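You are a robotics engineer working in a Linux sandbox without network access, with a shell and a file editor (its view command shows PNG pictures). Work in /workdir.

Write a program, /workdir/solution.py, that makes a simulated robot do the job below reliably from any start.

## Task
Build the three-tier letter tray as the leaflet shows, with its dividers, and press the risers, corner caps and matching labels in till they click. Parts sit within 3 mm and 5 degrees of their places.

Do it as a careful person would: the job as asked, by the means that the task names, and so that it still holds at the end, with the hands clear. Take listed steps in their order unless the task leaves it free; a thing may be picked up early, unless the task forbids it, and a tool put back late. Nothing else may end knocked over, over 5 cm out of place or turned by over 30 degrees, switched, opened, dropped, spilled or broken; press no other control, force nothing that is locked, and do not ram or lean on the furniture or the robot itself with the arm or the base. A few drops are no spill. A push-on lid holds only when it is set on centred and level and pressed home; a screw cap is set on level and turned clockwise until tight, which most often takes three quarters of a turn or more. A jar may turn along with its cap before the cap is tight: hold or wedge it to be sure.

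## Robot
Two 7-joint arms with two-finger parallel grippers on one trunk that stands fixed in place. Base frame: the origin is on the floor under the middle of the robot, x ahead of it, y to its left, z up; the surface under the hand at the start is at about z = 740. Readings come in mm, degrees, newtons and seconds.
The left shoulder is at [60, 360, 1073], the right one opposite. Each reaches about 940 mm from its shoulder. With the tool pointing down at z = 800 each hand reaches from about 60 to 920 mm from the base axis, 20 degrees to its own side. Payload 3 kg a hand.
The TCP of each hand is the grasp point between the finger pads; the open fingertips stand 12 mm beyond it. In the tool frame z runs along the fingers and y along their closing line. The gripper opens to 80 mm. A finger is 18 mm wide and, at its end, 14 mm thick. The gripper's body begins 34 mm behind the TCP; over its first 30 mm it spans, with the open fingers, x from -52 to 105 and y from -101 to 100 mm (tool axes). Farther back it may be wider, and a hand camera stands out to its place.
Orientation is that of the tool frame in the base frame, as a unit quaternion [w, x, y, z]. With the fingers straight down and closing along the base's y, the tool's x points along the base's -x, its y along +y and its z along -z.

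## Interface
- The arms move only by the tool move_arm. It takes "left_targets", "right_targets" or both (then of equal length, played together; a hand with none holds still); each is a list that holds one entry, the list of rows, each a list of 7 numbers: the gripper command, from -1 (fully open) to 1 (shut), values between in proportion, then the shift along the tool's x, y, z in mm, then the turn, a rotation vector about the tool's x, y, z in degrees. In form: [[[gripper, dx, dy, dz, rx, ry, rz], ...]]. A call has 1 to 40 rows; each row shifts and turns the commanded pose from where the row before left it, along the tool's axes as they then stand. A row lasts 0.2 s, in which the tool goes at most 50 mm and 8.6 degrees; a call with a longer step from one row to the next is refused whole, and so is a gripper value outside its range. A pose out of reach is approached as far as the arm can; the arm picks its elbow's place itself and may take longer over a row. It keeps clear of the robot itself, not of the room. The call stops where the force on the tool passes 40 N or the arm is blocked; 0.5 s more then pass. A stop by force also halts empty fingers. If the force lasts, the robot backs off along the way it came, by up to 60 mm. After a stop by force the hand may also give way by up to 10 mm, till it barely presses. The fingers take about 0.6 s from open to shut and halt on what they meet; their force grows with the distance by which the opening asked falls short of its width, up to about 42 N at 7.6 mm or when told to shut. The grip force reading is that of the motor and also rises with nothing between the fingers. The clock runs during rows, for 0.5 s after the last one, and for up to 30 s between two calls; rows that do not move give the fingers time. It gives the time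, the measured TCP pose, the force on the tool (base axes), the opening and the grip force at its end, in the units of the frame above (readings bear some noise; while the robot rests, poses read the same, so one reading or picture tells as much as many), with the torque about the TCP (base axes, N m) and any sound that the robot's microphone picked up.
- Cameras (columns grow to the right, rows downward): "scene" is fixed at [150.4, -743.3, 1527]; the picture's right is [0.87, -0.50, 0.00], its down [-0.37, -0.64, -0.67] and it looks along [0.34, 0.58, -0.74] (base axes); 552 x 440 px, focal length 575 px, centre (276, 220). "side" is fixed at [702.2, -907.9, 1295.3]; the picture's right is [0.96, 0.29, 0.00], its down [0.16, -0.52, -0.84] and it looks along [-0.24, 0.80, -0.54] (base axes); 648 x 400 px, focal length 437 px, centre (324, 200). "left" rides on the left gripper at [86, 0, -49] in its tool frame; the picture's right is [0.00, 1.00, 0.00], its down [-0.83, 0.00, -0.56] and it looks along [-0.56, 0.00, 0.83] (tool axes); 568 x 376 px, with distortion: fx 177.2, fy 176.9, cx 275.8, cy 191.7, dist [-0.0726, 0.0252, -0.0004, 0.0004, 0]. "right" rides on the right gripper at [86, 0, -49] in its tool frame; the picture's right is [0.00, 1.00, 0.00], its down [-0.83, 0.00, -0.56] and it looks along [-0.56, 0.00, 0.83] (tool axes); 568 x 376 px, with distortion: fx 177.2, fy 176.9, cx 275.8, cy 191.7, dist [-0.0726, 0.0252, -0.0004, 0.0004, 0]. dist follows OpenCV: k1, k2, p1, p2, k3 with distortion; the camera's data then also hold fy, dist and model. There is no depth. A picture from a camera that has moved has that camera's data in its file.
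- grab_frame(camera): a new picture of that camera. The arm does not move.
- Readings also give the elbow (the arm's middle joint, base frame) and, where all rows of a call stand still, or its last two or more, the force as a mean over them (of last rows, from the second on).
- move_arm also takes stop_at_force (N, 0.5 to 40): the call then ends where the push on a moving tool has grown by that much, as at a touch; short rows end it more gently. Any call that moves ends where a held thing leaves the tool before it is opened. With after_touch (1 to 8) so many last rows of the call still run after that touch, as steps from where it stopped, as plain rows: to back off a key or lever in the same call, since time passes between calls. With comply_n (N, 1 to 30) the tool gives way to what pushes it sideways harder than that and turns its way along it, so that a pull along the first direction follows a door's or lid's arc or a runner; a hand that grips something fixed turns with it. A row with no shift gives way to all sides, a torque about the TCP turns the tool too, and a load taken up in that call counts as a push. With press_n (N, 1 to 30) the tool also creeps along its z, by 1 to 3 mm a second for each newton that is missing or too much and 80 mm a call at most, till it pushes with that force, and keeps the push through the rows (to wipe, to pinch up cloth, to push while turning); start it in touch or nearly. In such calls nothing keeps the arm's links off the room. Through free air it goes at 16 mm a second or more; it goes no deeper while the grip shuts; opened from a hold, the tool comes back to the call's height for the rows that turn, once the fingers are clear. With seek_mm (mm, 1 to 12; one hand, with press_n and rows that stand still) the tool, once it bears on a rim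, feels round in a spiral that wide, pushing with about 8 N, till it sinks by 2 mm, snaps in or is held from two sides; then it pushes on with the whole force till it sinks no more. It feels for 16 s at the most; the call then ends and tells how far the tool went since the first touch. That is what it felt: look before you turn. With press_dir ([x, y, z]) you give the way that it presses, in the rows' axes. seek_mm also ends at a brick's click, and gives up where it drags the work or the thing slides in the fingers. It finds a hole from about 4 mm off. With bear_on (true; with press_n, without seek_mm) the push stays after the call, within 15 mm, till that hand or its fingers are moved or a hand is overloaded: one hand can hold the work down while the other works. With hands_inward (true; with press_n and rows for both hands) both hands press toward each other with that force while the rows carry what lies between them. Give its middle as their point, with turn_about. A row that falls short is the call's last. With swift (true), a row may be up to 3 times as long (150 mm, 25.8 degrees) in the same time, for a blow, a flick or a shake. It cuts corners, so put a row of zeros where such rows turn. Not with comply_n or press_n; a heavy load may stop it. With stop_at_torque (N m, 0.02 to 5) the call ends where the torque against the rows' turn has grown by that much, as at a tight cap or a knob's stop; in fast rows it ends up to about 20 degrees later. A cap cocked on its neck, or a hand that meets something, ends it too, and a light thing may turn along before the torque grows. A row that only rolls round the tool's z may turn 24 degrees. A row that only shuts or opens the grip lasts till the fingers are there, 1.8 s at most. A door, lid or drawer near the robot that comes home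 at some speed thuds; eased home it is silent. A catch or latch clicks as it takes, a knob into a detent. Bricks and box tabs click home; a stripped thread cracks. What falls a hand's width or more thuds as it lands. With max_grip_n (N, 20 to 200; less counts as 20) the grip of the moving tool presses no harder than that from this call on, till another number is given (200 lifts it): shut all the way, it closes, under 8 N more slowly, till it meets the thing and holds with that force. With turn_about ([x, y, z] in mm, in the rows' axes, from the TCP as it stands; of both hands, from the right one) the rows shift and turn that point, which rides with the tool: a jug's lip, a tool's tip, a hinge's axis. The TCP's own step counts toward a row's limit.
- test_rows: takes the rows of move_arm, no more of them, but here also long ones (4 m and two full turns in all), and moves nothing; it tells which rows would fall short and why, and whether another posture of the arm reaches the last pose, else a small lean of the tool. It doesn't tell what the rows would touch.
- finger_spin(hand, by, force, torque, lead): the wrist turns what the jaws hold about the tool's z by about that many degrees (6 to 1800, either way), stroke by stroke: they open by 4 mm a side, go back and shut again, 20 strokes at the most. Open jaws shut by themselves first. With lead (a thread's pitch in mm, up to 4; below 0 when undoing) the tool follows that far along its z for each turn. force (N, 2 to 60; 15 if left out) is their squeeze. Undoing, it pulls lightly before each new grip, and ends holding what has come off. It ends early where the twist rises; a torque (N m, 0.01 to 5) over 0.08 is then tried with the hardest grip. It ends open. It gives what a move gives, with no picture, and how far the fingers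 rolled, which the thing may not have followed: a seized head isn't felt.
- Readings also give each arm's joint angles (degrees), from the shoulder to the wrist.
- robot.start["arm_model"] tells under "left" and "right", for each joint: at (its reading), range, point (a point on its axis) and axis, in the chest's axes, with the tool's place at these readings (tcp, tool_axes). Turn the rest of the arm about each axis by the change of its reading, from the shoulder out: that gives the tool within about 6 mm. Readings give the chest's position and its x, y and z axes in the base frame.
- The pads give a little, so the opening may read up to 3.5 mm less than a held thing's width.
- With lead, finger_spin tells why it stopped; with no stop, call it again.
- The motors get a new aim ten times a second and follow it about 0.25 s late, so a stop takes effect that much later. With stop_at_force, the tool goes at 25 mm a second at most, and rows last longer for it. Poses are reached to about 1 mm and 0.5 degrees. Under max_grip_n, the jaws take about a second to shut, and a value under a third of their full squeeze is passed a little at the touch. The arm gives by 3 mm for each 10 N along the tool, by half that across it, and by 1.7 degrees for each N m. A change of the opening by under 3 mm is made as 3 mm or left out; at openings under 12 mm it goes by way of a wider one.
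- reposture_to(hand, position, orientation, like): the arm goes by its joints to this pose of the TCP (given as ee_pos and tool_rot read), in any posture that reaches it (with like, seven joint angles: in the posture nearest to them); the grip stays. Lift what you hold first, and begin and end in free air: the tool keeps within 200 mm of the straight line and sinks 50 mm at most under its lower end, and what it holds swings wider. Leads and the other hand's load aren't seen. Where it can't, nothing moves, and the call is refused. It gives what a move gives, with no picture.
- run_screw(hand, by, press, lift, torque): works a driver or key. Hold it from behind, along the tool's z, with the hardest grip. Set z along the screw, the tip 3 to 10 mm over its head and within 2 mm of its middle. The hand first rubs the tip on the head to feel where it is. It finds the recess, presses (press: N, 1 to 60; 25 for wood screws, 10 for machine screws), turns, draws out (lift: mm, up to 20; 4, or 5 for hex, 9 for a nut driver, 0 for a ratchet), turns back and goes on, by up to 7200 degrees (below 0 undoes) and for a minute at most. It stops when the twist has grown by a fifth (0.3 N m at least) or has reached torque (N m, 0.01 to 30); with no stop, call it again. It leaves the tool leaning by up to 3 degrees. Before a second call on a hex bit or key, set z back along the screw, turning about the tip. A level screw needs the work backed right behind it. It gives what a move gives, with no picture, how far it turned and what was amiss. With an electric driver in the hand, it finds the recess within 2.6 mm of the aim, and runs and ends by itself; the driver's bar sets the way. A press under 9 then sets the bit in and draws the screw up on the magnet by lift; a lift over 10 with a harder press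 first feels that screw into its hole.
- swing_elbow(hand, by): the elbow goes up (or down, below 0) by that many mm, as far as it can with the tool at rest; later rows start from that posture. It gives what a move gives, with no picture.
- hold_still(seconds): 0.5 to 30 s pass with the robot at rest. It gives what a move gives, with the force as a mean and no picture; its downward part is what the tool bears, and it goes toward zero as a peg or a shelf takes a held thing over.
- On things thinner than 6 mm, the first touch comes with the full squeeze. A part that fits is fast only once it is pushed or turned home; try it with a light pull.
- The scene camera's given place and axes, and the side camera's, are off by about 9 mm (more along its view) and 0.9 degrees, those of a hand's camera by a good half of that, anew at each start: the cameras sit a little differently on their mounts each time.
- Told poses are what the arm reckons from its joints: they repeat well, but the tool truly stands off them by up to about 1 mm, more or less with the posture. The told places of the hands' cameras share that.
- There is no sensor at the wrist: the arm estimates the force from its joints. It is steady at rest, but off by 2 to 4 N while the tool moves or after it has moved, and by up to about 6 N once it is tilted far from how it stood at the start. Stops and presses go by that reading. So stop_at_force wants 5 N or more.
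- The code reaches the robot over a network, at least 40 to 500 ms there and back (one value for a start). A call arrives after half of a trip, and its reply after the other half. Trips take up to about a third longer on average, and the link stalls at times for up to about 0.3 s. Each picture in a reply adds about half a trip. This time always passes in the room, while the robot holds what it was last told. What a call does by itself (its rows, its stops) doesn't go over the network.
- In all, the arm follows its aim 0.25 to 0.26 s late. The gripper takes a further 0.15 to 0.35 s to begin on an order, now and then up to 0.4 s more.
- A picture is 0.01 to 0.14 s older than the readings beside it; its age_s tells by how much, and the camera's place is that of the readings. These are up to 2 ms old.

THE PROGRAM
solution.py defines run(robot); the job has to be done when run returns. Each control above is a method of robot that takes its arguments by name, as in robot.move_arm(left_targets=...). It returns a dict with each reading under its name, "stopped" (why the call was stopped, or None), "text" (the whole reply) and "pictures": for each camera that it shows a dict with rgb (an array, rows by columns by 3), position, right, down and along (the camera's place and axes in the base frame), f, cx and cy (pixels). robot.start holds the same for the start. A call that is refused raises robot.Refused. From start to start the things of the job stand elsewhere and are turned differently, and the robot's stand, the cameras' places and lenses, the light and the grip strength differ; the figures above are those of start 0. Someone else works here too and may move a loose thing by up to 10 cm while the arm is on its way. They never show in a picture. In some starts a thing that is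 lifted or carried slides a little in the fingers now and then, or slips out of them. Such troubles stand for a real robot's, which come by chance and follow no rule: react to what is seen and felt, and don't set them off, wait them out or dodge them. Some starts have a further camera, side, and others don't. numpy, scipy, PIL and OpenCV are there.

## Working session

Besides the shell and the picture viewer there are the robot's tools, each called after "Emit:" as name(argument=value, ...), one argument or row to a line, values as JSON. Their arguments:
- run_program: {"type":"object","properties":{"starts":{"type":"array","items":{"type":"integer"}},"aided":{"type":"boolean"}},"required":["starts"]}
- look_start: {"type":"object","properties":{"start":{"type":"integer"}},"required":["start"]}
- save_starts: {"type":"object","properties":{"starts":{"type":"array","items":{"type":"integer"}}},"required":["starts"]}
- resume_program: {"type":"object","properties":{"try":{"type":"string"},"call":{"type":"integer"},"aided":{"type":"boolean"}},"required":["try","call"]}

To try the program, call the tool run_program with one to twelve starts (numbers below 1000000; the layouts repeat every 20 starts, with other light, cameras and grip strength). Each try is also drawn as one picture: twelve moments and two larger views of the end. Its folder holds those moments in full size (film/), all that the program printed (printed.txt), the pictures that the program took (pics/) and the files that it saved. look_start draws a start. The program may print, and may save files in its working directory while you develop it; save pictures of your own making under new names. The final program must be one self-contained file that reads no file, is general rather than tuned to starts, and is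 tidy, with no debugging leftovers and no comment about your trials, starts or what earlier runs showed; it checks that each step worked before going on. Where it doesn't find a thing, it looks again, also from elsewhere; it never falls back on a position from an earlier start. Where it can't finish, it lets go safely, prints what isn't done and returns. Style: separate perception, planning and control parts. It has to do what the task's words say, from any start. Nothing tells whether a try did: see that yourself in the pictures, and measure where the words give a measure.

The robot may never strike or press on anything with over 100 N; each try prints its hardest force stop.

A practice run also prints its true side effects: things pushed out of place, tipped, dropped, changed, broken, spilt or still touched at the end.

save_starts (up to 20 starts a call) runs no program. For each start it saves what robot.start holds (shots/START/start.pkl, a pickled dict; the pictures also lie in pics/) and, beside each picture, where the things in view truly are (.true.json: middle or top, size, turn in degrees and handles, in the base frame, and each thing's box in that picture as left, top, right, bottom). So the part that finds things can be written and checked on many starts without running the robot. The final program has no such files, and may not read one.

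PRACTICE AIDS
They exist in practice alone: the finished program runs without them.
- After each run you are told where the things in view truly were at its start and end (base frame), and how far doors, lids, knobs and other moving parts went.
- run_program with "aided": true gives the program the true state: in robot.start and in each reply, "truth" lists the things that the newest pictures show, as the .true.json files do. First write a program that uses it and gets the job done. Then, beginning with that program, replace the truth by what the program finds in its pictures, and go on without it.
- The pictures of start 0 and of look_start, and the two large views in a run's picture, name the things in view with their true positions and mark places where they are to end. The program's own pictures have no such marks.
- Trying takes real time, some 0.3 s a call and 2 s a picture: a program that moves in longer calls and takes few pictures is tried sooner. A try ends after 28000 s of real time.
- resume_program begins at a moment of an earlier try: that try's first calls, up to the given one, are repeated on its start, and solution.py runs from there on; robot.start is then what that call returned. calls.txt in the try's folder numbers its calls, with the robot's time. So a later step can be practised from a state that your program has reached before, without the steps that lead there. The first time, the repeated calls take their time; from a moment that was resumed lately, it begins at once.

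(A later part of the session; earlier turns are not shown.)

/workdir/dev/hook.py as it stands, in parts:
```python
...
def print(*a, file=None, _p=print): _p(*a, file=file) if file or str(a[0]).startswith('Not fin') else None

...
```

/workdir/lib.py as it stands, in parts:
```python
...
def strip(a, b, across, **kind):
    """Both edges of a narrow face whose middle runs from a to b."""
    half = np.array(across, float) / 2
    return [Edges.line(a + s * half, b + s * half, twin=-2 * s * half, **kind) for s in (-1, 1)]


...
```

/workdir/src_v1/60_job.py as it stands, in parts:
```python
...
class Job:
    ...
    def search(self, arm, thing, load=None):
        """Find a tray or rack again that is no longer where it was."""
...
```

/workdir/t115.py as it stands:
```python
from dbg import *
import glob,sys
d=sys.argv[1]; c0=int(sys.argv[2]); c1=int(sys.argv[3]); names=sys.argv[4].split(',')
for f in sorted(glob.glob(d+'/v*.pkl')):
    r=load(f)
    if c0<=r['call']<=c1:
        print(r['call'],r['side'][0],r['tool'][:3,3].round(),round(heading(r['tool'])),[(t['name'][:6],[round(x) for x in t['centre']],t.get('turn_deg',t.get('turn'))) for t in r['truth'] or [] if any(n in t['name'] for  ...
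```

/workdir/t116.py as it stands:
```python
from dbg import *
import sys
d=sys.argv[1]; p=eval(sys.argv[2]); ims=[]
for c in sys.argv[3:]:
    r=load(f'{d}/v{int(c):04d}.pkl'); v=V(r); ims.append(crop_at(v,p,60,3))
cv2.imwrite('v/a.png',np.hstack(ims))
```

Emit:
run_program(
  starts=[505,506,507,508,509,510,511,512,513,514,515,516],
  aided=true,
)

```text
start 505: the program ran to its end; ended at 1858 s after 931 calls; force stops 0; side effects: none; picture: runs/040_start505/film.png
truly, at the start (base frame, mm): teal letter tray middle [490.0, 20.0, 756.0], turned -90.0 degrees; orange letter tray middle [478.0, 436.0, 755.0], turned 33.0 degrees; cream letter tray middle [410.0, -366.0, 755.0], turned -74.0 degrees; tray divider middle [534.0, 208.0, 765.0], turned -2.0 degrees; tray divider middle [528.0, -187.0, 765.0], turned 0.0 degrees; aluminium riser middle [330.0, 161.0, 777.0], turned -92.0 degrees; aluminium riser middle [325.0, -133.0, 777.0], turned -90.0 degrees; aluminium riser middle [380.0, 159.0, 777.0], turned -92.0 degrees; aluminium riser middle [375.0, -133.0, 777.0], turned -90.0 degrees; teal label tab middle [328.0, 215.0, 760.0], turned -2.0 degrees; aluminium riser middle [429.0, 158.0, 777.0], turned -92.0 degrees; aluminium riser middle [425.0, -133.0, 777.0], turned -90.0 degrees; aluminium riser middle [479.0, 156.0, 777.0], turned -92.0 degrees; aluminium riser middle [475.0, -133.0, 777.0], turned -90.0 degrees; orange label tab middle [322.0, -187.0, 760.0], turned 0.0 degrees; corner cap middle [440.0, 257.0, 749.0], turned -40.0 degrees
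truly, at the end (base frame, mm): teal letter tray middle [467.0, 30.0, 756.0], turned -91.0 degrees; orange letter tray middle [467.0, 30.0, 829.0], turned -91.0 degrees; cream letter tray middle [467.0, 31.0, 901.0], turned -91.0 degrees; tray divider middle [513.0, 30.0, 909.0], turned -91.0 degrees; tray divider middle [443.0, 32.0, 909.0], turned 89.0 degrees; aluminium riser middle [572.0, 116.0, 795.0], turned -106.0 degrees; aluminium riser middle [572.0, 116.0, 867.0], turned 58.0 degrees; aluminium riser middle [569.0, -60.0, 795.0], turned 13.0 degrees; aluminium riser middle [569.0, -60.0, 867.0], turned 43.0 degrees; teal label tab middle [357.0, 32.0, 762.0], turned -91.0 degrees; aluminium riser middle [376.0, 119.0, 795.0], turned -121.0 degrees; aluminium riser middle [376.0, 120.0, 867.0], turned -91.0 degrees; aluminium riser middle [373.0, -56.0, 795.0], turned 73.0 degrees; aluminium riser middle [373.0, -56.0, 867.0], turned 149.0 degrees; orange label tab middle [357.0, 33.0, 834.0], turned 89.0 degrees; corner cap middle [569.0, -59.0, 918.0], turned -128.0 degrees

start 506: the program ran to its end; ended at 1230 s after 655 calls; force stops 0; side effects: none; picture: runs/040_start506/film.png
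truly, at the start (base frame, mm): teal letter tray middle [490.0, 20.0, 756.0], turned -87.0 degrees; orange letter tray middle [504.0, 479.0, 755.0], turned 130.0 degrees; cream letter tray middle [439.0, -376.0, 755.0], turned 74.0 degrees; tray divider middle [527.0, 230.0, 765.0], turned 1.0 degrees; tray divider middle [528.0, -187.0, 765.0], turned 0.0 degrees; aluminium riser middle [325.0, 174.0, 777.0], turned -89.0 degrees; aluminium riser middle [325.0, -133.0, 777.0], turned -90.0 degrees; aluminium riser middle [375.0, 174.0, 777.0], turned -89.0 degrees; aluminium riser middle [375.0, -133.0, 777.0], turned -90.0 degrees; teal label tab middle [321.0, 228.0, 760.0], turned 1.0 degrees; aluminium riser middle [425.0, 175.0, 777.0], turned -89.0 degrees; aluminium riser middle [425.0, -133.0, 777.0], turned -90.0 degrees; aluminium riser middle [475.0, 175.0, 777.0], turned -89.0 degrees; aluminium riser middle [475.0, -133.0, 777.0], turned -90.0 degrees; orange label tab middle [322.0, -187.0, 760.0], turned 0.0 degrees; corner cap middle [454.0, 285.0, 749.0], turned 38.0 degrees
truly, at the end (base frame, mm): teal letter tray middle [488.0, 23.0, 756.0], turned -88.0 degrees; orange letter tray middle [488.0, 23.0, 829.0], turned -88.0 degrees; cream letter tray middle [488.0, 23.0, 901.0], turned -88.0 degrees; tray divider middle [463.0, 23.0, 909.0], turned -88.0 degrees; tray divider middle [533.0, 25.0, 909.0], turned 92.0 degrees; aluminium riser middle [588.0, 114.0, 795.0], turned 31.0 degrees; aluminium riser middle [589.0, 114.0, 867.0], turned 62.0 degrees; aluminium riser middle [392.0, 108.0, 795.0], turned -119.0 degrees; aluminium riser middle [594.0, -62.0, 867.0], turned 46.0 degrees; teal label tab middle [378.0, 20.0, 762.0], turned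 -88.0 degrees; aluminium riser middle [393.0, 108.0, 867.0], turned -178.0 degrees; aluminium riser middle [398.0, -68.0, 795.0], turned -104.0 degrees; aluminium riser middle [398.0, -68.0, 867.0], turned 167.0 degrees; aluminium riser middle [594.0, -62.0, 795.0], turned -88.0 degrees; orange label tab middle [378.0, 19.0, 834.0], turned 91.0 degrees; corner cap middle [393.0, 108.0, 918.0], turned 26.0 degrees

start 507: the program ran to its end; ended at 1223 s after 669 calls; force stops 0; side effects: none; picture: runs/040_start507/film.png
truly, at the start (base frame, mm): teal letter tray middle [485.0, -39.0, 756.0], turned -91.0 degrees; orange letter tray middle [587.0, 362.0, 755.0], turned 69.0 degrees; cream letter tray middle [487.0, -444.0, 755.0], turned 92.0 degrees; tray divider middle [528.0, 177.0, 765.0], turned 0.0 degrees; tray divider middle [528.0, -237.0, 765.0], turned 0.0 degrees; aluminium riser middle [325.0, 123.0, 777.0], turned -90.0 degrees; aluminium riser middle [325.0, -183.0, 777.0], turned -90.0 degrees; aluminium riser middle [375.0, 123.0, 777.0], turned -90.0 degrees; aluminium riser middle [375.0, -183.0, 777.0], turned -90.0 degrees; teal label tab middle [322.0, 177.0, 760.0], turned 0.0 degrees; aluminium riser middle [425.0, 123.0, 777.0], turned -90.0 degrees; aluminium riser middle [425.0, -183.0, 777.0], turned -90.0 degrees; aluminium riser middle [475.0, 123.0, 777.0], turned -90.0 degrees; aluminium riser middle [475.0, -183.0, 777.0], turned -90.0 degrees; orange label tab middle [322.0, -237.0, 760.0], turned 0.0 degrees; corner cap middle [525.0, 123.0, 756.0], turned -90.0 degrees
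truly, at the end (base frame, mm): teal letter tray middle [484.0, -38.0, 756.0], turned -91.0 degrees; orange letter tray middle [485.0, -39.0, 829.0], turned -91.0 degrees; cream letter tray middle [485.0, -39.0, 901.0], turned -91.0 degrees; tray divider middle [460.0, -39.0, 909.0], turned -91.0 degrees; tray divider middle [530.0, -40.0, 909.0], turned 89.0 degrees; aluminium riser middle [589.0, 47.0, 795.0], turned -62.0 degrees; aluminium riser middle [590.0, 47.0, 867.0], turned -46.0 degrees; aluminium riser middle [394.0, 52.0, 795.0], turned -62.0 degrees; aluminium riser middle [586.0, -129.0, 795.0], turned 150.0 degrees; teal label tab middle [374.0, -36.0, 762.0], turned -91.0 degrees; aluminium riser middle [390.0, -125.0, 867.0], turned -61.0 degrees; aluminium riser middle [390.0, -124.0, 795.0], turned -136.0 degrees; aluminium riser middle [394.0, 51.0, 867.0], turned -90.0 degrees; aluminium riser middle [586.0, -129.0, 867.0], turned -151.0 degrees; orange label tab middle [374.0, -37.0, 834.0], turned 89.0 degrees; corner cap middle [394.0, 51.0, 918.0], turned -106.0 degrees

start 508: the program ran to its end; ended at 1200 s after 682 calls; force stops 0; side effects: none; picture: runs/040_start508/film.png
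truly, at the start (base frame, mm): teal letter tray middle [490.0, 70.0, 756.0], turned -90.0 degrees; orange letter tray middle [511.0, 505.0, 755.0], turned 71.0 degrees; cream letter tray middle [427.0, -389.0, 755.0], turned 122.0 degrees; tray divider middle [528.0, 277.0, 765.0], turned 0.0 degrees; tray divider middle [528.0, -137.0, 765.0], turned 0.0 degrees; aluminium riser middle [325.0, 223.0, 777.0], turned -90.0 degrees; aluminium riser middle [325.0, -83.0, 777.0], turned -90.0 degrees; aluminium riser middle [375.0, 223.0, 777.0], turned -90.0 degrees; aluminium riser middle [375.0, -83.0, 777.0], turned -90.0 degrees; teal label tab middle [322.0, 277.0, 760.0], turned 0.0 degrees; aluminium riser middle [425.0, 223.0, 777.0], turned -90.0 degrees; aluminium riser middle [425.0, -83.0, 777.0], turned -90.0 degrees; aluminium riser middle [475.0, 223.0, 777.0], turned -90.0 degrees; aluminium riser middle [475.0, -83.0, 777.0], turned -90.0 degrees; orange label tab middle [322.0, -137.0, 760.0], turned 0.0 degrees; corner cap middle [508.0, 322.0, 749.0], turned -95.0 degrees
truly, at the end (base frame, mm): teal letter tray middle [489.0, 72.0, 756.0], turned -91.0 degrees; orange letter tray middle [489.0, 72.0, 829.0], turned -91.0 degrees; cream letter tray middle [489.0, 71.0, 901.0], turned -91.0 degrees; tray divider middle [464.0, 72.0, 909.0], turned -91.0 degrees; tray divider middle [534.0, 70.0, 909.0], turned 89.0 degrees; aluminium riser middle [593.0, 159.0, 795.0], turned -76.0 degrees; aluminium riser middle [594.0, 158.0, 867.0], turned -76.0 degrees; aluminium riser middle [397.0, 162.0, 795.0], turned -106.0 degrees; aluminium riser middle [591.0, -18.0, 867.0], turned 44.0 degrees; teal label tab middle [378.0, 74.0, 762.0], turned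 -91.0 degrees; aluminium riser middle [398.0, 161.0, 867.0], turned 178.0 degrees; aluminium riser middle [394.0, -14.0, 795.0], turned -121.0 degrees; aluminium riser middle [395.0, -15.0, 867.0], turned 179.0 degrees; aluminium riser middle [590.0, -17.0, 795.0], turned 28.0 degrees; orange label tab middle [379.0, 73.0, 834.0], turned 89.0 degrees; corner cap middle [398.0, 161.0, 918.0], turned -6.0 degrees

start 509: the program ran to its end; ended at 1136 s after 650 calls; force stops 0; side effects: none; picture: runs/040_start509/film.png
truly, at the start (base frame, mm): teal letter tray middle [490.0, -30.0, 756.0], turned -90.0 degrees; orange letter tray middle [457.0, 380.0, 755.0], turned 120.0 degrees; cream letter tray middle [470.0, -436.0, 755.0], turned -2.0 degrees; tray divider middle [529.0, 162.0, 765.0], turned -2.0 degrees; tray divider middle [528.0, -237.0, 765.0], turned 0.0 degrees; aluminium riser middle [324.0, 115.0, 777.0], turned -92.0 degrees; aluminium riser middle [325.0, -183.0, 777.0], turned -90.0 degrees; aluminium riser middle [374.0, 113.0, 777.0], turned -92.0 degrees; aluminium riser middle [375.0, -183.0, 777.0], turned -90.0 degrees; teal label tab middle [323.0, 169.0, 760.0], turned -2.0 degrees; aluminium riser middle [424.0, 112.0, 777.0], turned -92.0 degrees; aluminium riser middle [425.0, -183.0, 777.0], turned -90.0 degrees; aluminium riser middle [474.0, 110.0, 777.0], turned -92.0 degrees; aluminium riser middle [475.0, -183.0, 777.0], turned -90.0 degrees; orange label tab middle [322.0, -237.0, 760.0], turned 0.0 degrees; corner cap middle [524.0, 108.0, 756.0], turned -92.0 degrees
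truly, at the end (base frame, mm): teal letter tray middle [487.0, -31.0, 756.0], turned -89.0 degrees; orange letter tray middle [487.0, -31.0, 829.0], turned -89.0 degrees; cream letter tray middle [487.0, -31.0, 901.0], turned -89.0 degrees; tray divider middle [533.0, -30.0, 909.0], turned -89.0 degrees; tray divider middle [463.0, -31.0, 909.0], turned 91.0 degrees; aluminium riser middle [588.0, 59.0, 795.0], turned -105.0 degrees; aluminium riser middle [589.0, 59.0, 867.0], turned 59.0 degrees; aluminium riser middle [392.0, 55.0, 795.0], turned -179.0 degrees; aluminium riser middle [592.0, -117.0, 867.0], turned -89.0 degrees; teal label tab middle [376.0, -33.0, 762.0], turned -89.0 degrees; aluminium riser middle [591.0, -117.0, 795.0], turned -74.0 degrees; aluminium riser middle [393.0, 56.0, 867.0], turned -58.0 degrees; aluminium riser middle [395.0, -120.0, 795.0], turned -164.0 degrees; aluminium riser middle [396.0, -120.0, 867.0], turned -164.0 degrees; orange label tab middle [377.0, -33.0, 834.0], turned 91.0 degrees; corner cap middle [393.0, 56.0, 918.0], turned -164.0 degrees

start 510: the program ran to its end; ended at 1538 s after 702 calls; force stops 0; side effects: none; picture: runs/040_start510/film.png
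truly, at the start (base frame, mm): teal letter tray middle [519.0, 16.0, 756.0], turned -81.0 degrees; orange letter tray middle [577.0, 415.0, 755.0], turned -109.0 degrees; cream letter tray middle [432.0, -450.0, 755.0], turned -8.0 degrees; tray divider middle [528.0, 227.0, 765.0], turned 0.0 degrees; tray divider middle [528.0, -187.0, 765.0], turned 0.0 degrees; aluminium riser middle [325.0, 173.0, 777.0], turned -90.0 degrees; aluminium riser middle [325.0, -133.0, 777.0], turned -90.0 degrees; aluminium riser middle [375.0, 173.0, 777.0], turned -90.0 degrees; aluminium riser middle [375.0, -133.0, 777.0], turned -90.0 degrees; teal label tab middle [322.0, 227.0, 760.0], turned 0.0 degrees; aluminium riser middle [425.0, 173.0, 777.0], turned -90.0 degrees; aluminium riser middle [425.0, -133.0, 777.0], turned -90.0 degrees; aluminium riser middle [475.0, 173.0, 777.0], turned -90.0 degrees; aluminium riser middle [475.0, -133.0, 777.0], turned -90.0 degrees; orange label tab middle [322.0, -187.0, 760.0], turned 0.0 degrees; corner cap middle [507.0, 255.0, 749.0], turned -63.0 degrees
truly, at the end (base frame, mm): teal letter tray middle [518.0, 9.0, 756.0], turned -79.0 degrees; orange letter tray middle [518.0, 9.0, 829.0], turned -79.0 degrees; cream letter tray middle [518.0, 8.0, 901.0], turned -79.0 degrees; tray divider middle [494.0, 3.0, 909.0], turned -79.0 degrees; tray divider middle [563.0, 17.0, 909.0], turned -79.0 degrees; aluminium riser middle [602.0, 115.0, 795.0], turned 41.0 degrees; aluminium riser middle [602.0, 115.0, 867.0], turned -139.0 degrees; aluminium riser middle [637.0, -57.0, 867.0], turned 131.0 degrees; aluminium riser middle [444.0, -96.0, 795.0], turned -49.0 degrees; teal label tab middle [410.0, -13.0, 762.0],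 turned -79.0 degrees; aluminium riser middle [410.0, 77.0, 867.0], turned -139.0 degrees; aluminium riser middle [636.0, -57.0, 795.0], turned 146.0 degrees; aluminium riser middle [445.0, -96.0, 867.0], turned -170.0 degrees; aluminium riser middle [409.0, 77.0, 795.0], turned -20.0 degrees; orange label tab middle [410.0, -13.0, 834.0], turned 101.0 degrees; corner cap middle [603.0, 115.0, 918.0], turned -141.0 degrees

start 511: the program ran to its end; ended at 1024 s after 611 calls; force stops 0; side effects: none; picture: runs/040_start511/film.png
truly, at the start (base frame, mm): teal letter tray middle [465.0, 23.0, 756.0], turned -83.0 degrees; orange letter tray middle [439.0, 442.0, 755.0], turned -103.0 degrees; cream letter tray middle [419.0, -373.0, 755.0], turned -68.0 degrees; tray divider middle [528.0, 227.0, 765.0], turned 0.0 degrees; tray divider middle [528.0, -187.0, 765.0], turned 0.0 degrees; aluminium riser middle [325.0, 173.0, 777.0], turned -90.0 degrees; aluminium riser middle [325.0, -133.0, 777.0], turned -90.0 degrees; aluminium riser middle [375.0, 173.0, 777.0], turned -90.0 degrees; aluminium riser middle [375.0, -133.0, 777.0], turned -90.0 degrees; teal label tab middle [322.0, 227.0, 760.0], turned 0.0 degrees; aluminium riser middle [425.0, 173.0, 777.0], turned -90.0 degrees; aluminium riser middle [425.0, -133.0, 777.0], turned -90.0 degrees; aluminium riser middle [475.0, 173.0, 777.0], turned -90.0 degrees; aluminium riser middle [475.0, -133.0, 777.0], turned -90.0 degrees; orange label tab middle [322.0, -187.0, 760.0], turned 0.0 degrees; corner cap middle [525.0, 173.0, 756.0], turned -90.0 degrees
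truly, at the end (base frame, mm): teal letter tray middle [464.0, 25.0, 756.0], turned -84.0 degrees; orange letter tray middle [464.0, 25.0, 829.0], turned -84.0 degrees; cream letter tray middle [465.0, 25.0, 901.0], turned -84.0 degrees; tray divider middle [509.0, 30.0, 909.0], turned -84.0 degrees; tray divider middle [440.0, 23.0, 909.0], turned 96.0 degrees; aluminium riser middle [558.0, 123.0, 795.0], turned -99.0 degrees; aluminium riser middle [558.0, 123.0, 867.0], turned -129.0 degrees; aluminium riser middle [363.0, 104.0, 867.0], turned -54.0 degrees; aluminium riser middle [380.0, -71.0, 795.0], turned -174.0 degrees; teal label tab middle [354.0, 14.0, 762.0], turned -84.0 degrees; aluminium riser middle [381.0, -71.0, 867.0], turned 171.0 degrees; aluminium riser middle [576.0, -52.0, 867.0], turned -144.0 degrees; aluminium riser middle [363.0, 104.0, 795.0], turned -129.0 degrees; aluminium riser middle [575.0, -52.0, 795.0], turned 51.0 degrees; orange label tab middle [354.0, 14.0, 834.0], turned 96.0 degrees; corner cap middle [363.0, 104.0, 918.0], turned -175.0 degrees

start 512: the program ran to its end; ended at 2432 s after 1202 calls; force stops 1, the hardest at 40 N; side effects: none; picture: runs/040_start512/film.png
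truly, at the start (base frame, mm): teal letter tray middle [461.0, 18.0, 756.0], turned -94.0 degrees; orange letter tray middle [531.0, 455.0, 755.0], turned -140.0 degrees; cream letter tray middle [431.0, -371.0, 755.0], turned -15.0 degrees; tray divider middle [532.0, 222.0, 765.0], turned -1.0 degrees; tray divider middle [528.0, -187.0, 765.0], turned 0.0 degrees; aluminium riser middle [328.0, 172.0, 777.0], turned -91.0 degrees; aluminium riser middle [325.0, -133.0, 777.0], turned -90.0 degrees; aluminium riser middle [378.0, 171.0, 777.0], turned -91.0 degrees; aluminium riser middle [375.0, -133.0, 777.0], turned -90.0 degrees; teal label tab middle [326.0, 226.0, 760.0], turned -1.0 degrees; aluminium riser middle [428.0, 170.0, 777.0], turned -91.0 degrees; aluminium riser middle [425.0, -133.0, 777.0], turned -90.0 degrees; aluminium riser middle [478.0, 169.0, 777.0], turned -91.0 degrees; aluminium riser middle [475.0, -133.0, 777.0], turned -90.0 degrees; orange label tab middle [322.0, -187.0, 760.0], turned 0.0 degrees; corner cap middle [484.0, 257.0, 749.0], turned 141.0 degrees
truly, at the end (base frame, mm): teal letter tray middle [459.0, 27.0, 756.0], turned -99.0 degrees; orange letter tray middle [460.0, 27.0, 829.0], turned -99.0 degrees; cream letter tray middle [461.0, 27.0, 901.0], turned -99.0 degrees; tray divider middle [436.0, 31.0, 909.0], turned -99.0 degrees; tray divider middle [505.0, 21.0, 909.0], turned 81.0 degrees; aluminium riser middle [575.0, 98.0, 795.0], turned -113.0 degrees; aluminium riser middle [354.0, -46.0, 795.0], turned 143.0 degrees; aluminium riser middle [548.0, -76.0, 795.0], turned 127.0 degrees; aluminium riser middle [549.0, -76.0, 867.0], turned 36.0 degrees; teal label tab middle [350.0, 43.0, 762.0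], turned -99.0 degrees; aluminium riser middle [381.0, 128.0, 795.0], turned -114.0 degrees; aluminium riser middle [382.0, 128.0, 867.0], turned -98.0 degrees; aluminium riser middle [575.0, 98.0, 867.0], turned -173.0 degrees; aluminium riser middle [355.0, -46.0, 867.0], turned -144.0 degrees; orange label tab middle [351.0, 44.0, 834.0], turned 82.0 degrees; corner cap middle [576.0, 98.0, 918.0], turned -153.0 degrees

start 513: the program ran to its end; ended at 1979 s after 922 calls; force stops 0; side effects: none; picture: runs/040_start513/film.png
truly, at the start (base frame, mm): teal letter tray middle [488.0, 15.0, 756.0], turned -93.0 degrees; orange letter tray middle [447.0, 453.0, 755.0], turned 104.0 degrees; cream letter tray middle [470.0, -449.0, 755.0], turned -140.0 degrees; tray divider middle [534.0, 226.0, 765.0], turned 0.0 degrees; tray divider middle [528.0, -187.0, 765.0], turned 0.0 degrees; aluminium riser middle [331.0, 171.0, 777.0], turned -90.0 degrees; aluminium riser middle [325.0, -133.0, 777.0], turned -90.0 degrees; aluminium riser middle [381.0, 171.0, 777.0], turned -90.0 degrees; aluminium riser middle [375.0, -133.0, 777.0], turned -90.0 degrees; teal label tab middle [328.0, 225.0, 760.0], turned 0.0 degrees; aluminium riser middle [431.0, 171.0, 777.0], turned -90.0 degrees; aluminium riser middle [425.0, -133.0, 777.0], turned -90.0 degrees; aluminium riser middle [481.0, 172.0, 777.0], turned -90.0 degrees; aluminium riser middle [475.0, -133.0, 777.0], turned -90.0 degrees; orange label tab middle [322.0, -187.0, 760.0], turned 0.0 degrees; corner cap middle [526.0, 260.0, 749.0], turned 175.0 degrees
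truly, at the end (base frame, mm): teal letter tray middle [435.0, 10.0, 756.0], turned -98.0 degrees; orange letter tray middle [435.0, 9.0, 829.0], turned -98.0 degrees; cream letter tray middle [435.0, 9.0, 901.0], turned -98.0 degrees; tray divider middle [479.0, 3.0, 909.0], turned -98.0 degrees; tray divider middle [410.0, 12.0, 909.0], turned -98.0 degrees; aluminium riser middle [550.0, 82.0, 795.0], turned -82.0 degrees; aluminium riser middle [331.0, -64.0, 795.0], turned -143.0 degrees; aluminium riser middle [525.0, -92.0, 795.0], turned 21.0 degrees; aluminium riser middle [525.0, -92.0, 867.0], turned 36.0 degrees; teal label tab middle [326.0, 25.0, 762.0], turned -98.0 degrees; aluminium riser middle [356.0, 110.0, 795.0], turned -54.0 degrees; aluminium riser middle [355.0, 109.0, 867.0], turned -97.0 degrees; aluminium riser middle [549.0, 82.0, 867.0], turned -173.0 degrees; aluminium riser middle [331.0, -65.0, 867.0], turned -113.0 degrees; orange label tab middle [326.0, 25.0, 834.0], turned 82.0 degrees; corner cap middle [549.0, 83.0, 918.0], turned 92.0 degrees

start 514: the program ran to its end; ended at 1281 s after 643 calls; force stops 0; side effects: none; picture: runs/040_start514/film.png
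truly, at the start (base frame, mm): teal letter tray middle [455.0, -25.0, 756.0], turned -97.0 degrees; orange letter tray middle [471.0, 381.0, 755.0], turned 153.0 degrees; cream letter tray middle [463.0, -430.0, 755.0], turned 79.0 degrees; tray divider middle [528.0, 177.0, 765.0], turned 0.0 degrees; tray divider middle [528.0, -237.0, 765.0], turned 0.0 degrees; aluminium riser middle [325.0, 123.0, 777.0], turned -90.0 degrees; aluminium riser middle [325.0, -183.0, 777.0], turned -90.0 degrees; aluminium riser middle [375.0, 123.0, 777.0], turned -90.0 degrees; aluminium riser middle [375.0, -183.0, 777.0], turned -90.0 degrees; teal label tab middle [322.0, 177.0, 760.0], turned 0.0 degrees; aluminium riser middle [425.0, 123.0, 777.0], turned -90.0 degrees; aluminium riser middle [425.0, -183.0, 777.0], turned -90.0 degrees; aluminium riser middle [475.0, 123.0, 777.0], turned -90.0 degrees; aluminium riser middle [475.0, -183.0, 777.0], turned -90.0 degrees; orange label tab middle [322.0, -237.0, 760.0], turned 0.0 degrees; corner cap middle [525.0, 123.0, 756.0], turned -90.0 degrees
truly, at the end (base frame, mm): teal letter tray middle [455.0, -22.0, 756.0], turned -98.0 degrees; orange letter tray middle [456.0, -21.0, 829.0], turned -98.0 degrees; cream letter tray middle [456.0, -21.0, 901.0], turned -98.0 degrees; tray divider middle [431.0, -18.0, 909.0], turned -98.0 degrees; tray divider middle [500.0, -28.0, 909.0], turned 82.0 degrees; aluminium riser middle [570.0, 51.0, 795.0], turned 18.0 degrees; aluminium riser middle [570.0, 51.0, 867.0], turned 51.0 degrees; aluminium riser middle [545.0, -123.0, 795.0], turned -113.0 degrees; aluminium riser middle [545.0, -123.0, 867.0], turned 22.0 degrees; teal label tab middle [346.0, -6.0, 762.0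], turned -98.0 degrees; aluminium riser middle [375.0, 79.0, 795.0], turned -8.0 degrees; aluminium riser middle [376.0, 79.0, 867.0], turned -52.0 degrees; aluminium riser middle [351.0, -96.0, 795.0], turned 113.0 degrees; aluminium riser middle [351.0, -96.0, 867.0], turned -69.0 degrees; orange label tab middle [346.0, -6.0, 834.0], turned 82.0 degrees; corner cap middle [376.0, 79.0, 918.0], turned -68.0 degrees

start 515: the program ran to its end; ended at 1628 s after 910 calls; force stops 0; side effects: none; picture: runs/040_start515/film.png
truly, at the start (base frame, mm): teal letter tray middle [490.0, 20.0, 756.0], turned -90.0 degrees; orange letter tray middle [399.0, 455.0, 755.0], turned 50.0 degrees; cream letter tray middle [441.0, -380.0, 755.0], turned -86.0 degrees; tray divider middle [528.0, 227.0, 765.0], turned 0.0 degrees; tray divider middle [529.0, -169.0, 765.0], turned 1.0 degrees; aluminium riser middle [325.0, 173.0, 777.0], turned -90.0 degrees; aluminium riser middle [326.0, -118.0, 777.0], turned -89.0 degrees; aluminium riser middle [375.0, 173.0, 777.0], turned -90.0 degrees; aluminium riser middle [376.0, -117.0, 777.0], turned -89.0 degrees; teal label tab middle [322.0, 227.0, 760.0], turned 0.0 degrees; aluminium riser middle [425.0, 173.0, 777.0], turned -90.0 degrees; aluminium riser middle [426.0, -117.0, 777.0], turned -89.0 degrees; aluminium riser middle [475.0, 173.0, 777.0], turned -90.0 degrees; aluminium riser middle [476.0, -116.0, 777.0], turned -89.0 degrees; orange label tab middle [324.0, -172.0, 760.0], turned 1.0 degrees; corner cap middle [522.0, 145.0, 749.0], turned -136.0 degrees
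truly, at the end (base frame, mm): teal letter tray middle [488.0, 24.0, 756.0], turned -92.0 degrees; orange letter tray middle [488.0, 23.0, 829.0], turned -92.0 degrees; cream letter tray middle [488.0, 23.0, 901.0], turned -92.0 degrees; tray divider middle [463.0, 24.0, 909.0], turned -92.0 degrees; tray divider middle [533.0, 21.0, 909.0], turned 88.0 degrees; aluminium riser middle [595.0, 108.0, 795.0], turned -108.0 degrees; aluminium riser middle [595.0, 108.0, 867.0], turned 58.0 degrees; aluminium riser middle [399.0, 115.0, 795.0], turned -47.0 degrees; aluminium riser middle [588.0, -68.0, 867.0], turned 43.0 degrees; teal label tab middle [378.0, 28.0, 762.0], turned -92.0 degrees; aluminium riser middle [399.0, 115.0, 867.0], turned -63.0 degrees; aluminium riser middle [392.0, -61.0, 795.0], turned -123.0 degrees; aluminium riser middle [392.0, -61.0, 867.0], turned 178.0 degrees; aluminium riser middle [588.0, -68.0, 795.0], turned 26.0 degrees; orange label tab middle [378.0, 28.0, 834.0], turned 88.0 degrees; corner cap middle [398.0, 115.0, 918.0], turned -50.0 degrees

start 516: the program ran to its end; ended at 1239 s after 646 calls; force stops 0; side effects: none; picture: runs/040_start516/film.png
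truly, at the start (base frame, mm): teal letter tray middle [479.0, 19.0, 756.0], turned -85.0 degrees; orange letter tray middle [500.0, 464.0, 755.0], turned 116.0 degrees; cream letter tray middle [441.0, -418.0, 755.0], turned 17.0 degrees; tray divider middle [525.0, 217.0, 765.0], turned -1.0 degrees; tray divider middle [538.0, -180.0, 765.0], turned -1.0 degrees; aluminium riser middle [321.0, 167.0, 777.0], turned -91.0 degrees; aluminium riser middle [336.0, -121.0, 777.0], turned -91.0 degrees; aluminium riser middle [371.0, 166.0, 777.0], turned -91.0 degrees; aluminium riser middle [386.0, -122.0, 777.0], turned -91.0 degrees; teal label tab middle [319.0, 221.0, 760.0], turned -1.0 degrees; aluminium riser middle [421.0, 165.0, 777.0], turned -91.0 degrees; aluminium riser middle [436.0, -123.0, 777.0], turned -91.0 degrees; aluminium riser middle [471.0, 164.0, 777.0], turned -91.0 degrees; aluminium riser middle [486.0, -125.0, 777.0], turned -91.0 degrees; orange label tab middle [332.0, -175.0, 760.0], turned -1.0 degrees; corner cap middle [521.0, 163.0, 756.0], turned -91.0 degrees
truly, at the end (base frame, mm): teal letter tray middle [475.0, 20.0, 756.0], turned -86.0 degrees; orange letter tray middle [476.0, 21.0, 829.0], turned -86.0 degrees; cream letter tray middle [476.0, 21.0, 901.0], turned -86.0 degrees; tray divider middle [521.0, 24.0, 909.0], turned -86.0 degrees; tray divider middle [451.0, 20.0, 909.0], turned 94.0 degrees; aluminium riser middle [572.0, 116.0, 795.0], turned 34.0 degrees; aluminium riser middle [572.0, 116.0, 867.0], turned -115.0 degrees; aluminium riser middle [585.0, -60.0, 867.0], turned -86.0 degrees; aluminium riser middle [585.0, -60.0, 795.0], turned 154.0 degrees; teal label tab middle [365.0, 12.0, 762.0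], turned 94.0 degrees; aluminium riser middle [390.0, -74.0, 867.0], turned -56.0 degrees; aluminium riser middle [376.0, 102.0, 795.0], turned -40.0 degrees; aluminium riser middle [377.0, 102.0, 867.0], turned -71.0 degrees; aluminium riser middle [389.0, -74.0, 795.0], turned -101.0 degrees; orange label tab middle [366.0, 13.0, 834.0], turned 94.0 degrees; corner cap middle [377.0, 102.0, 918.0], turned -11.0 degrees
```

```bash
cd /workdir; python3 lg.py -q runs/040_* | cut -c1-250
```

```text
== runs/040_start505
[360] riser r l0 w13  !![369]the_part_slipped_out_of_the_fingers F0.45@513,-107,747 F0.0@453,105,836 F0.05@506,93,842 F0.05@578,104,823 F0.28@508,-110,747 F0.12@396,-300,760 F0.11@643,67,740 F0.12@655,-501,761 F0.06@493,-304,768 F0.05@387,-43,776 F0.
[555] riser r l0 w60  SETDOWN t753.5 F0.7@581,-294,747
[585] riser r l0 w13 HAND t0.8 p*-0.7 OK !![626]SLID_3_False_[0._0.]
[799] divider r l0 w2  t-0.0 p:-0.0 t0.0 p:0.0 t0.0 p:0.0 OK !![846]the_left_hand_met_something !![875]SLID_4_True_[_1._-31.] !![875]no_plan
[878] divider l l0 w2  t-0.3 p:-0.2 t0.0 p:0.0 t0.0 p:0.0 OK !![929]SLID_3_True_[-0._26.]
== runs/040_start506
[73] cap l l14 w17  SETDOWN t758.1
== runs/040_start507
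[284] riser l l12 w13  t7.8 p:7.8 t7.4 p:7.3 t7.3 p:7.2 t7.5 p:7.4 t7.2 p:7.2 t7.1 p:7.1 t0.7 p*-0.8 OK
== runs/040_start508
[75] cap r l36 w17  SETDOWN t765.1
[100] cap r l12 w17  SETDOWN t765.2
[562] cap r l0 w6 HAND t0.1 p*-0.9 OK
== runs/040_start509
[47] cap r l24 w17  SETDOWN t765.2
== runs/040_start510
[59] cap r l12 w17  SETDOWN t762.9
[618] divider r l0 w2  t1.6 p:0.2 !![644]does_not_sit_in_its_place
== runs/040_start511
== runs/040_start512
[278] orange label r l0 w4  t1.4 p:1.3 p:-0.3 p:-1.9 t1.3 p:1.0 p:0.7 p:0.6 t0.7 p:0.5 p:0.5 p:-0.1 t0.4 p:0.2 p:0.2 p:-0.0 t8.0 p:0.3 p:0.2 p:0.0 p:0.0 t7.5 p:0.3 p:0.2 p:-0.0 p:-0.1 t0.6 p:0.2 p:0.1 p:0.1 t0.5 p:0.2 p:0.1 p:0.1 t8.2 p:2.7 p:-0.0 p:
[569] orange label r l0 w4  t7.3 p:7.2 t1.3 p:1.1 p:0.9 p:-0.8 t-0.6 p:-0.3 p:-0.7 p:-1.8 t6.5 p:-0.8 p:-0.9 p:-0.7 p:-0.9 t7.0 p:-0.2 p:-0.3 p:-0.4 p:-0.7 t-0.7 p:-0.7 p:-0.7 p:-0.9 t-0.8 p:-0.8 p:-0.7 p:-0.9 t6.8 p:-0.3 p:-0.3 p:-0.6 p:-0.6 t7.0 p:
[947] cream tray r l0 w3  !![949]the_cream_tray_is_not_where_it_was
== runs/040_start513
[206] orange tray l l0 w3  !![208]the_orange_tray_is_not_where_it_was
[564] divider l l0 w2  !![573]the_part_slipped_out_of_the_fingers F0.77@517,155,756
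[595] divider l l0 w41  t766.8 !![605]the_fingers_missed_the_divider F0.76@531,131,742 !![638]SLID_4_True_[-119._-23.]
[641] divider l l12 w41  t754.0 !![651]the_fingers_missed_the_divider F0.66@508,135,741 !![672]SLID_0_False_[0._0.] !![672]DRAG_divider_[508._135._741.] t757.8 p*758.0 F0.7@537,136,742
[747] divider l l12 w45  t753.9 !![759]the_fingers_missed_the_divider F0.77@556,147,742
[781] divider l l12 w45  t754.2 !![791]the_fingers_missed_the_divider F0.63@576,160,742
[814] divider l l0 w37 HAND t752.4 t23.4 t23.1 t25.9 t-0.0 p:-0.0 t0.0 p:0.0 t0.0 p:0.0 OK !![918]the_left_hand_met_something
== runs/040_start514
[47] cap l l36 w17  SETDOWN t765.9
[375] cream tray r l0 w3  !![384]the_part_slipped_out_of_the_fingers
== runs/040_start515
[67] cap l l36 w17  SETDOWN t765.5
[426] cap l l0 w17  !![428]is_not_where_it_was
[483] cap r l0 w6 HAND t0.8 p*-0.5 OK
[552] cap l l14 w17  t7.6 p:7.3 t7.5 p:7.4 t7.8 p:7.5 t7.6 p:7.3 t7.5 p:7.2 t7.6 p:7.0 t7.4 p:6.8 t7.0 p:6.0 t7.0 p:6.4 t6.6 p:6.1 t6.5 p:5.5 t6.5 p:6.1 t6.5 p:6.3 t6.5 p:5.9 !![760]does_not_find_its_seat SETDOWN t762.6
== runs/040_start516
[113] teal label l l0 w4  !![122]the_left_arm_fell_short SETDOWN SETDOWN SETDOWN SETDOWN SETDOWN t765.2 F0.79@601,309,754
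[230] orange tray l l0 w3  !![232]the_orange_tray_is_not_where_it_was
```

```bash
cd /workdir && awk -F'[][]' '$2>=278 && $2<=345' runs/040_start512/log.txt | cut -c1-150 | head -40; echo ...; grep -v "refit\|touch\|press\|held" runs/040_start512/log.txt | awk -F'[][]' '$2>=345 && $2<=950' | cut -c1-200 | head -40
```

```text
[278] PICK orange label [ 322. -187.  746.] right hd 0 lean 0 w 4.1 cost 0.3  cpu 70
[280]   refit rack [0.01 0.   0.   0.   0.   0.01] 0.86 752
[286]   closed 4.5 [-0.4   0.27 -0.6 ]
[289]   held orange label [ -5.31  -0.1    3.13   0.03 -14.42   0.02] 0.56 97 0.86 True
[289]   refit orange tray [-0.37 -0.8   0.    0.    0.   -0.1 ] 0.71 278
[299]   touch [-0.15 -0.09  8.82] -> [ 0.42 -0.43  1.42] lean 15 True yaw -0.07 0.3 T [ 0.14 -0.02 -0.03]
[301]   press (18,) False [ 0.94 -0.51  1.32]
[303]   press (23,) False [ 1.04 -0.5  -0.28]
[305]   press (28,) False [ 1.32 -0.26 -1.88]
[308]   held orange label [ 0.59  0.03 -2.33 -0.09  0.25 -0.1 ] 0.75 120 0.93 True
[308]   refit orange tray [-0.28  1.05  0.    0.    0.    0.04] 0.83 238
[316]   touch [-0.28  0.16  9.03] -> [1.03 0.12 1.33] lean 15 True yaw 0.12 0.12 T [ 0.14 -0.09  0.07]
[318]   press (18,) False [ 1.06 -0.29  1.02]
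[320]   press (23,) False [1.22 0.03 0.72]
[322]   press (28,) False [1.42 0.06 0.62]
[325]   held orange label [ 0.   -0.01 -0.01 -0.01  0.02  0.01] 0.88 136 0.88 True
[325]   refit orange tray [-0.07  0.13  0.    0.    0.   -0.12] 0.87 240
[333]   touch [0.83 0.02 9.73] -> [-0.08  0.01  0.73] lean 15 True yaw 0.28 0.28 T [ 0.16 -0.07  0.04]
[335]   press (18,) False [ 0.29 -0.35  0.53]
[337]   press (23,) False [ 0.8  -0.12  0.53]
[339]   press (28,) False [ 0.93 -0.31 -0.07]
[342]   held orange label [-0.18  0.01 -0.31 -0.01  0.08  0.02] 0.82 128 0.82 True
[342]   refit orange tray [-0.7   0.4   0.    0.    0.   -0.07] 0.85 236
...
[441]   # ['stopped in row 2 (right hand): the force on the tool passed its limit at 40 N (the readings are from after the stop); the commanded pose is now the measured one']
[554] TROUBLE the orange label does not find its seat
[554] SETDOWN orange label [ 603. -350.  746.]
[566]   fallen orange label 0.61 [ 593.52 -350.69  754.01] z [ 0. -0.  1.] x [-1.    0.01  0.  ]
[569] PICK orange label [ 594. -351.  740.] right hd 180 lean 0 w 4.1 cost 1.0  cpu 81
[576]   closed 4.5 [ 0.29  0.25 -0.89]
[841] TROUBLE the orange label does not find its seat
[841] SETDOWN orange label [ 600. -347.  745.]
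[854]   fallen orange label 0.58 [ 598.98 -353.4   754.01] z [0. 0. 1.] x [-0.  1. -0.]
[857] PICK orange label [ 599. -353.  740.] right hd -90 lean 0 w 4.1 cost 1.1  cpu 93
[864]   closed 4.5 [-0.11 -0.35 -0.49]
[874]   # ['heard: snap']
[878] DONE orange label
[881] PICK riser [ 425. -133.  754.] right hd 60 lean 12 w 13.1 cost 3.7  cpu 98
[889]   closed 13.4 [ 0.09 -0.11 -0.18]
[906]   # ['heard: snap']
[910] DONE riser
[913] PICK riser [ 475. -134.  754.] right hd 75 lean 0 w 13.1 cost 0.0  cpu 103
[924]   closed 13.4 [-0.37  0.22 -0.2 ]
[940]   # ['heard: snap']
[944] DONE riser
[947] PICK cream tray [ 432. -367.  740.] right hd 75 lean 0 w 2.8 cost 0.0  cpu 107
[949] TROUBLE the cream tray is not where it was
```

```bash
cd /workdir && awk -F'[][]' '($2>=569 && $2<=615) || ($2>=857 && $2<=878)' runs/040_start512/log.txt | cut -c1-150; python3 t115.py runs/040_start512 285 880 "orange" | cut -c1-130 | awk 'NR%3==1'
```

```text
[569] PICK orange label [ 594. -351.  740.] right hd 180 lean 0 w 4.1 cost 1.0  cpu 81
[571]   refit orange label [ 0.79 -0.26  0.   -0.   -0.    0.  ] 0.90 279
[576]   closed 4.5 [ 0.29  0.25 -0.89]
[579]   held orange label [ 0.14 -0.01  0.14  0.    0.14  0.01] 0.62 107 0.80 True
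[579]   refit orange tray [-0.3   0.27  0.    0.    0.   -0.29] 0.74 289
[590]   touch [0.51 0.18 9.27] -> [ 0.54 -0.02  7.27] lean 0 True yaw -0.09 -0.09 T [ 0.03  0.2  -0.11]
[592]   press (12,) False [ 0.72 -0.23  7.17]
[595]   held orange label [ -4.28  -0.07   2.39  -0.04 -11.41  -0.05] 0.52 90 0.80 True
[595]   refit orange tray [0.55 0.12 0.   0.   0.   0.  ] 0.72 243
[606]   touch [-0.29  0.35  8.17] -> [0.3  0.06 1.27] lean 11 True yaw 0.36 0.51 T [-0.05 -0.09 -0.11]
[608]   press (18,) False [ 0.66 -0.06  1.07]
[610]   press (23,) False [ 0.34 -0.16  0.87]
[612]   press (28,) False [ 0.96 -0.21 -0.83]
[615]   held orange label [-0.21  0.   -0.27 -0.   -0.08  0.01] 0.81 124 0.81 True
[615]   refit orange tray [-0.29  0.15  0.    0.    0.    0.01] 0.80 234
[857] PICK orange label [ 599. -353.  740.] right hd -90 lean 0 w 4.1 cost 1.1  cpu 93
[859]   refit orange label [ 0.15  0.31  0.    0.   -0.    0.04] 0.86 217
[864]   closed 4.5 [-0.11 -0.35 -0.49]
[867]   held orange label [0.33 0.02 0.46 0.   0.07 0.01] 0.67 123 0.81 True
[867]   refit orange tray [-0.1  -0.1   0.    0.    0.   -0.07] 0.75 298
[873]   touch [-0.06 -0.09 10.15] -> [ 0.58 -0.29  0.85] lean 0 True yaw 0.26 0.26 T [-0.14  0.08 -0.14]
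[874]   # ['heard: snap']
[875]   press (18,) True [ 0.2  -0.45 -0.35]
[878]   refit orange tray [0.33 0.1  0.   0.   0.   0.04] 0.56 326
[878] DONE orange label
289 r [341.  34. 886.] 83 [('orange', [460, 21, 829], None), ('orange', [341, 34, 875], None)]
342 r [340.  37. 870.] 83 [('orange', [459, 22, 829], None), ('orange', [339, 35, 861], None)]
406 r [339.  38. 869.] 83 [('orange', [459, 22, 829], None), ('orange', [338, 35, 861], None)]
466 r [340.  39. 869.] 83 [('orange', [458, 23, 829], None), ('orange', [339, 36, 861], None)]
521 r [339.  39. 871.] 83 [('orange', [459, 24, 829], None), ('orange', [338, 36, 863], None)]
566 r [ 614. -323.  794.] 60 [('orange', [458, 24, 829], None), ('orange', [594, -350, 754], None)]
595 r [339.  39. 869.] 82 [('orange', [458, 24, 829], None), ('orange', [338, 40, 857], None)]
651 r [339.  40. 870.] 82 [('orange', [458, 24, 829], None), ('orange', [339, 39, 862], None)]
705 r [339.  40. 870.] 82 [('orange', [458, 25, 829], None), ('orange', [339, 39, 862], None)]
764 r [339.  42. 870.] 82 [('orange', [458, 26, 829], None), ('orange', [338, 41, 862], None)]
823 r [340.  43. 870.] 81 [('orange', [458, 26, 829], None), ('orange', [339, 41, 862], None)]
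859 r [ 600. -354.  791.] -90 [('orange', [458, 26, 829], None), ('orange', [599, -353, 754], None)]
```

```bash
cd /workdir && cat > t118.py <<'EOF'
import glob,re
for f in sorted(glob.glob('runs/0[2-4]*/log.txt')):
    cur=None; seq=[]; tip=[]
    for l in list(open(f))+['[0] PICK end']:
        m=re.match(r'\[(\d+)\] PICK (.*?)( \[.*lean (\S+) w (\S+)|$)',l.strip())
        if m:
            if cur and any(s[0]>=6 for s in seq): print(f[5:-8],cur,'tips',tip[:3],[s for s in seq][:4],len(seq))
            cur=(m[1],m[4],m[5]) if 'label' in m[2] else None; seq=[]; tip=[]
        elif cur and 'touch' in l and 'lean' in l:
            z=re.findall(r'\[(.*?)\]',l); h=float(z[2].split()[2])
            if h<20: seq.append([int(re.search(r'lean (\d+)',l)[1]),round(h,1),''])
        elif cur and 'press' in l and seq: seq[-1][2]+='*' if 'True' in l else '.'
        elif cur and 'held' in l:
            t=float(re.findall(r'\[(.*?)\]',l)[1].split()[4])
            if abs(t)>3: tip.append(round(t))
EOF
python3 t118.py | cut -c1-190 | tail -40; python3 t116.py runs/040_start512 "(340,36,862)" 308 325 595 615
```

```text
022_start10 ('55', '0', '47.0') tips [-54] [[54, -4.6, '...'], [54, -5.6, '...'], [54, -4.2, '...'], [54, -5.2, '...']] 14
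022_start18 ('422', '24', '4.1') tips [] [[24, 7.4, '*']] 1Traceback (most recent call last):
  File "/workdir/t118.py", line 14, in <module>
    t=float(re.findall(r'\[(.*?)\]',l)[1].split()[4])
ValueError: could not convert string to float: 'row'
```

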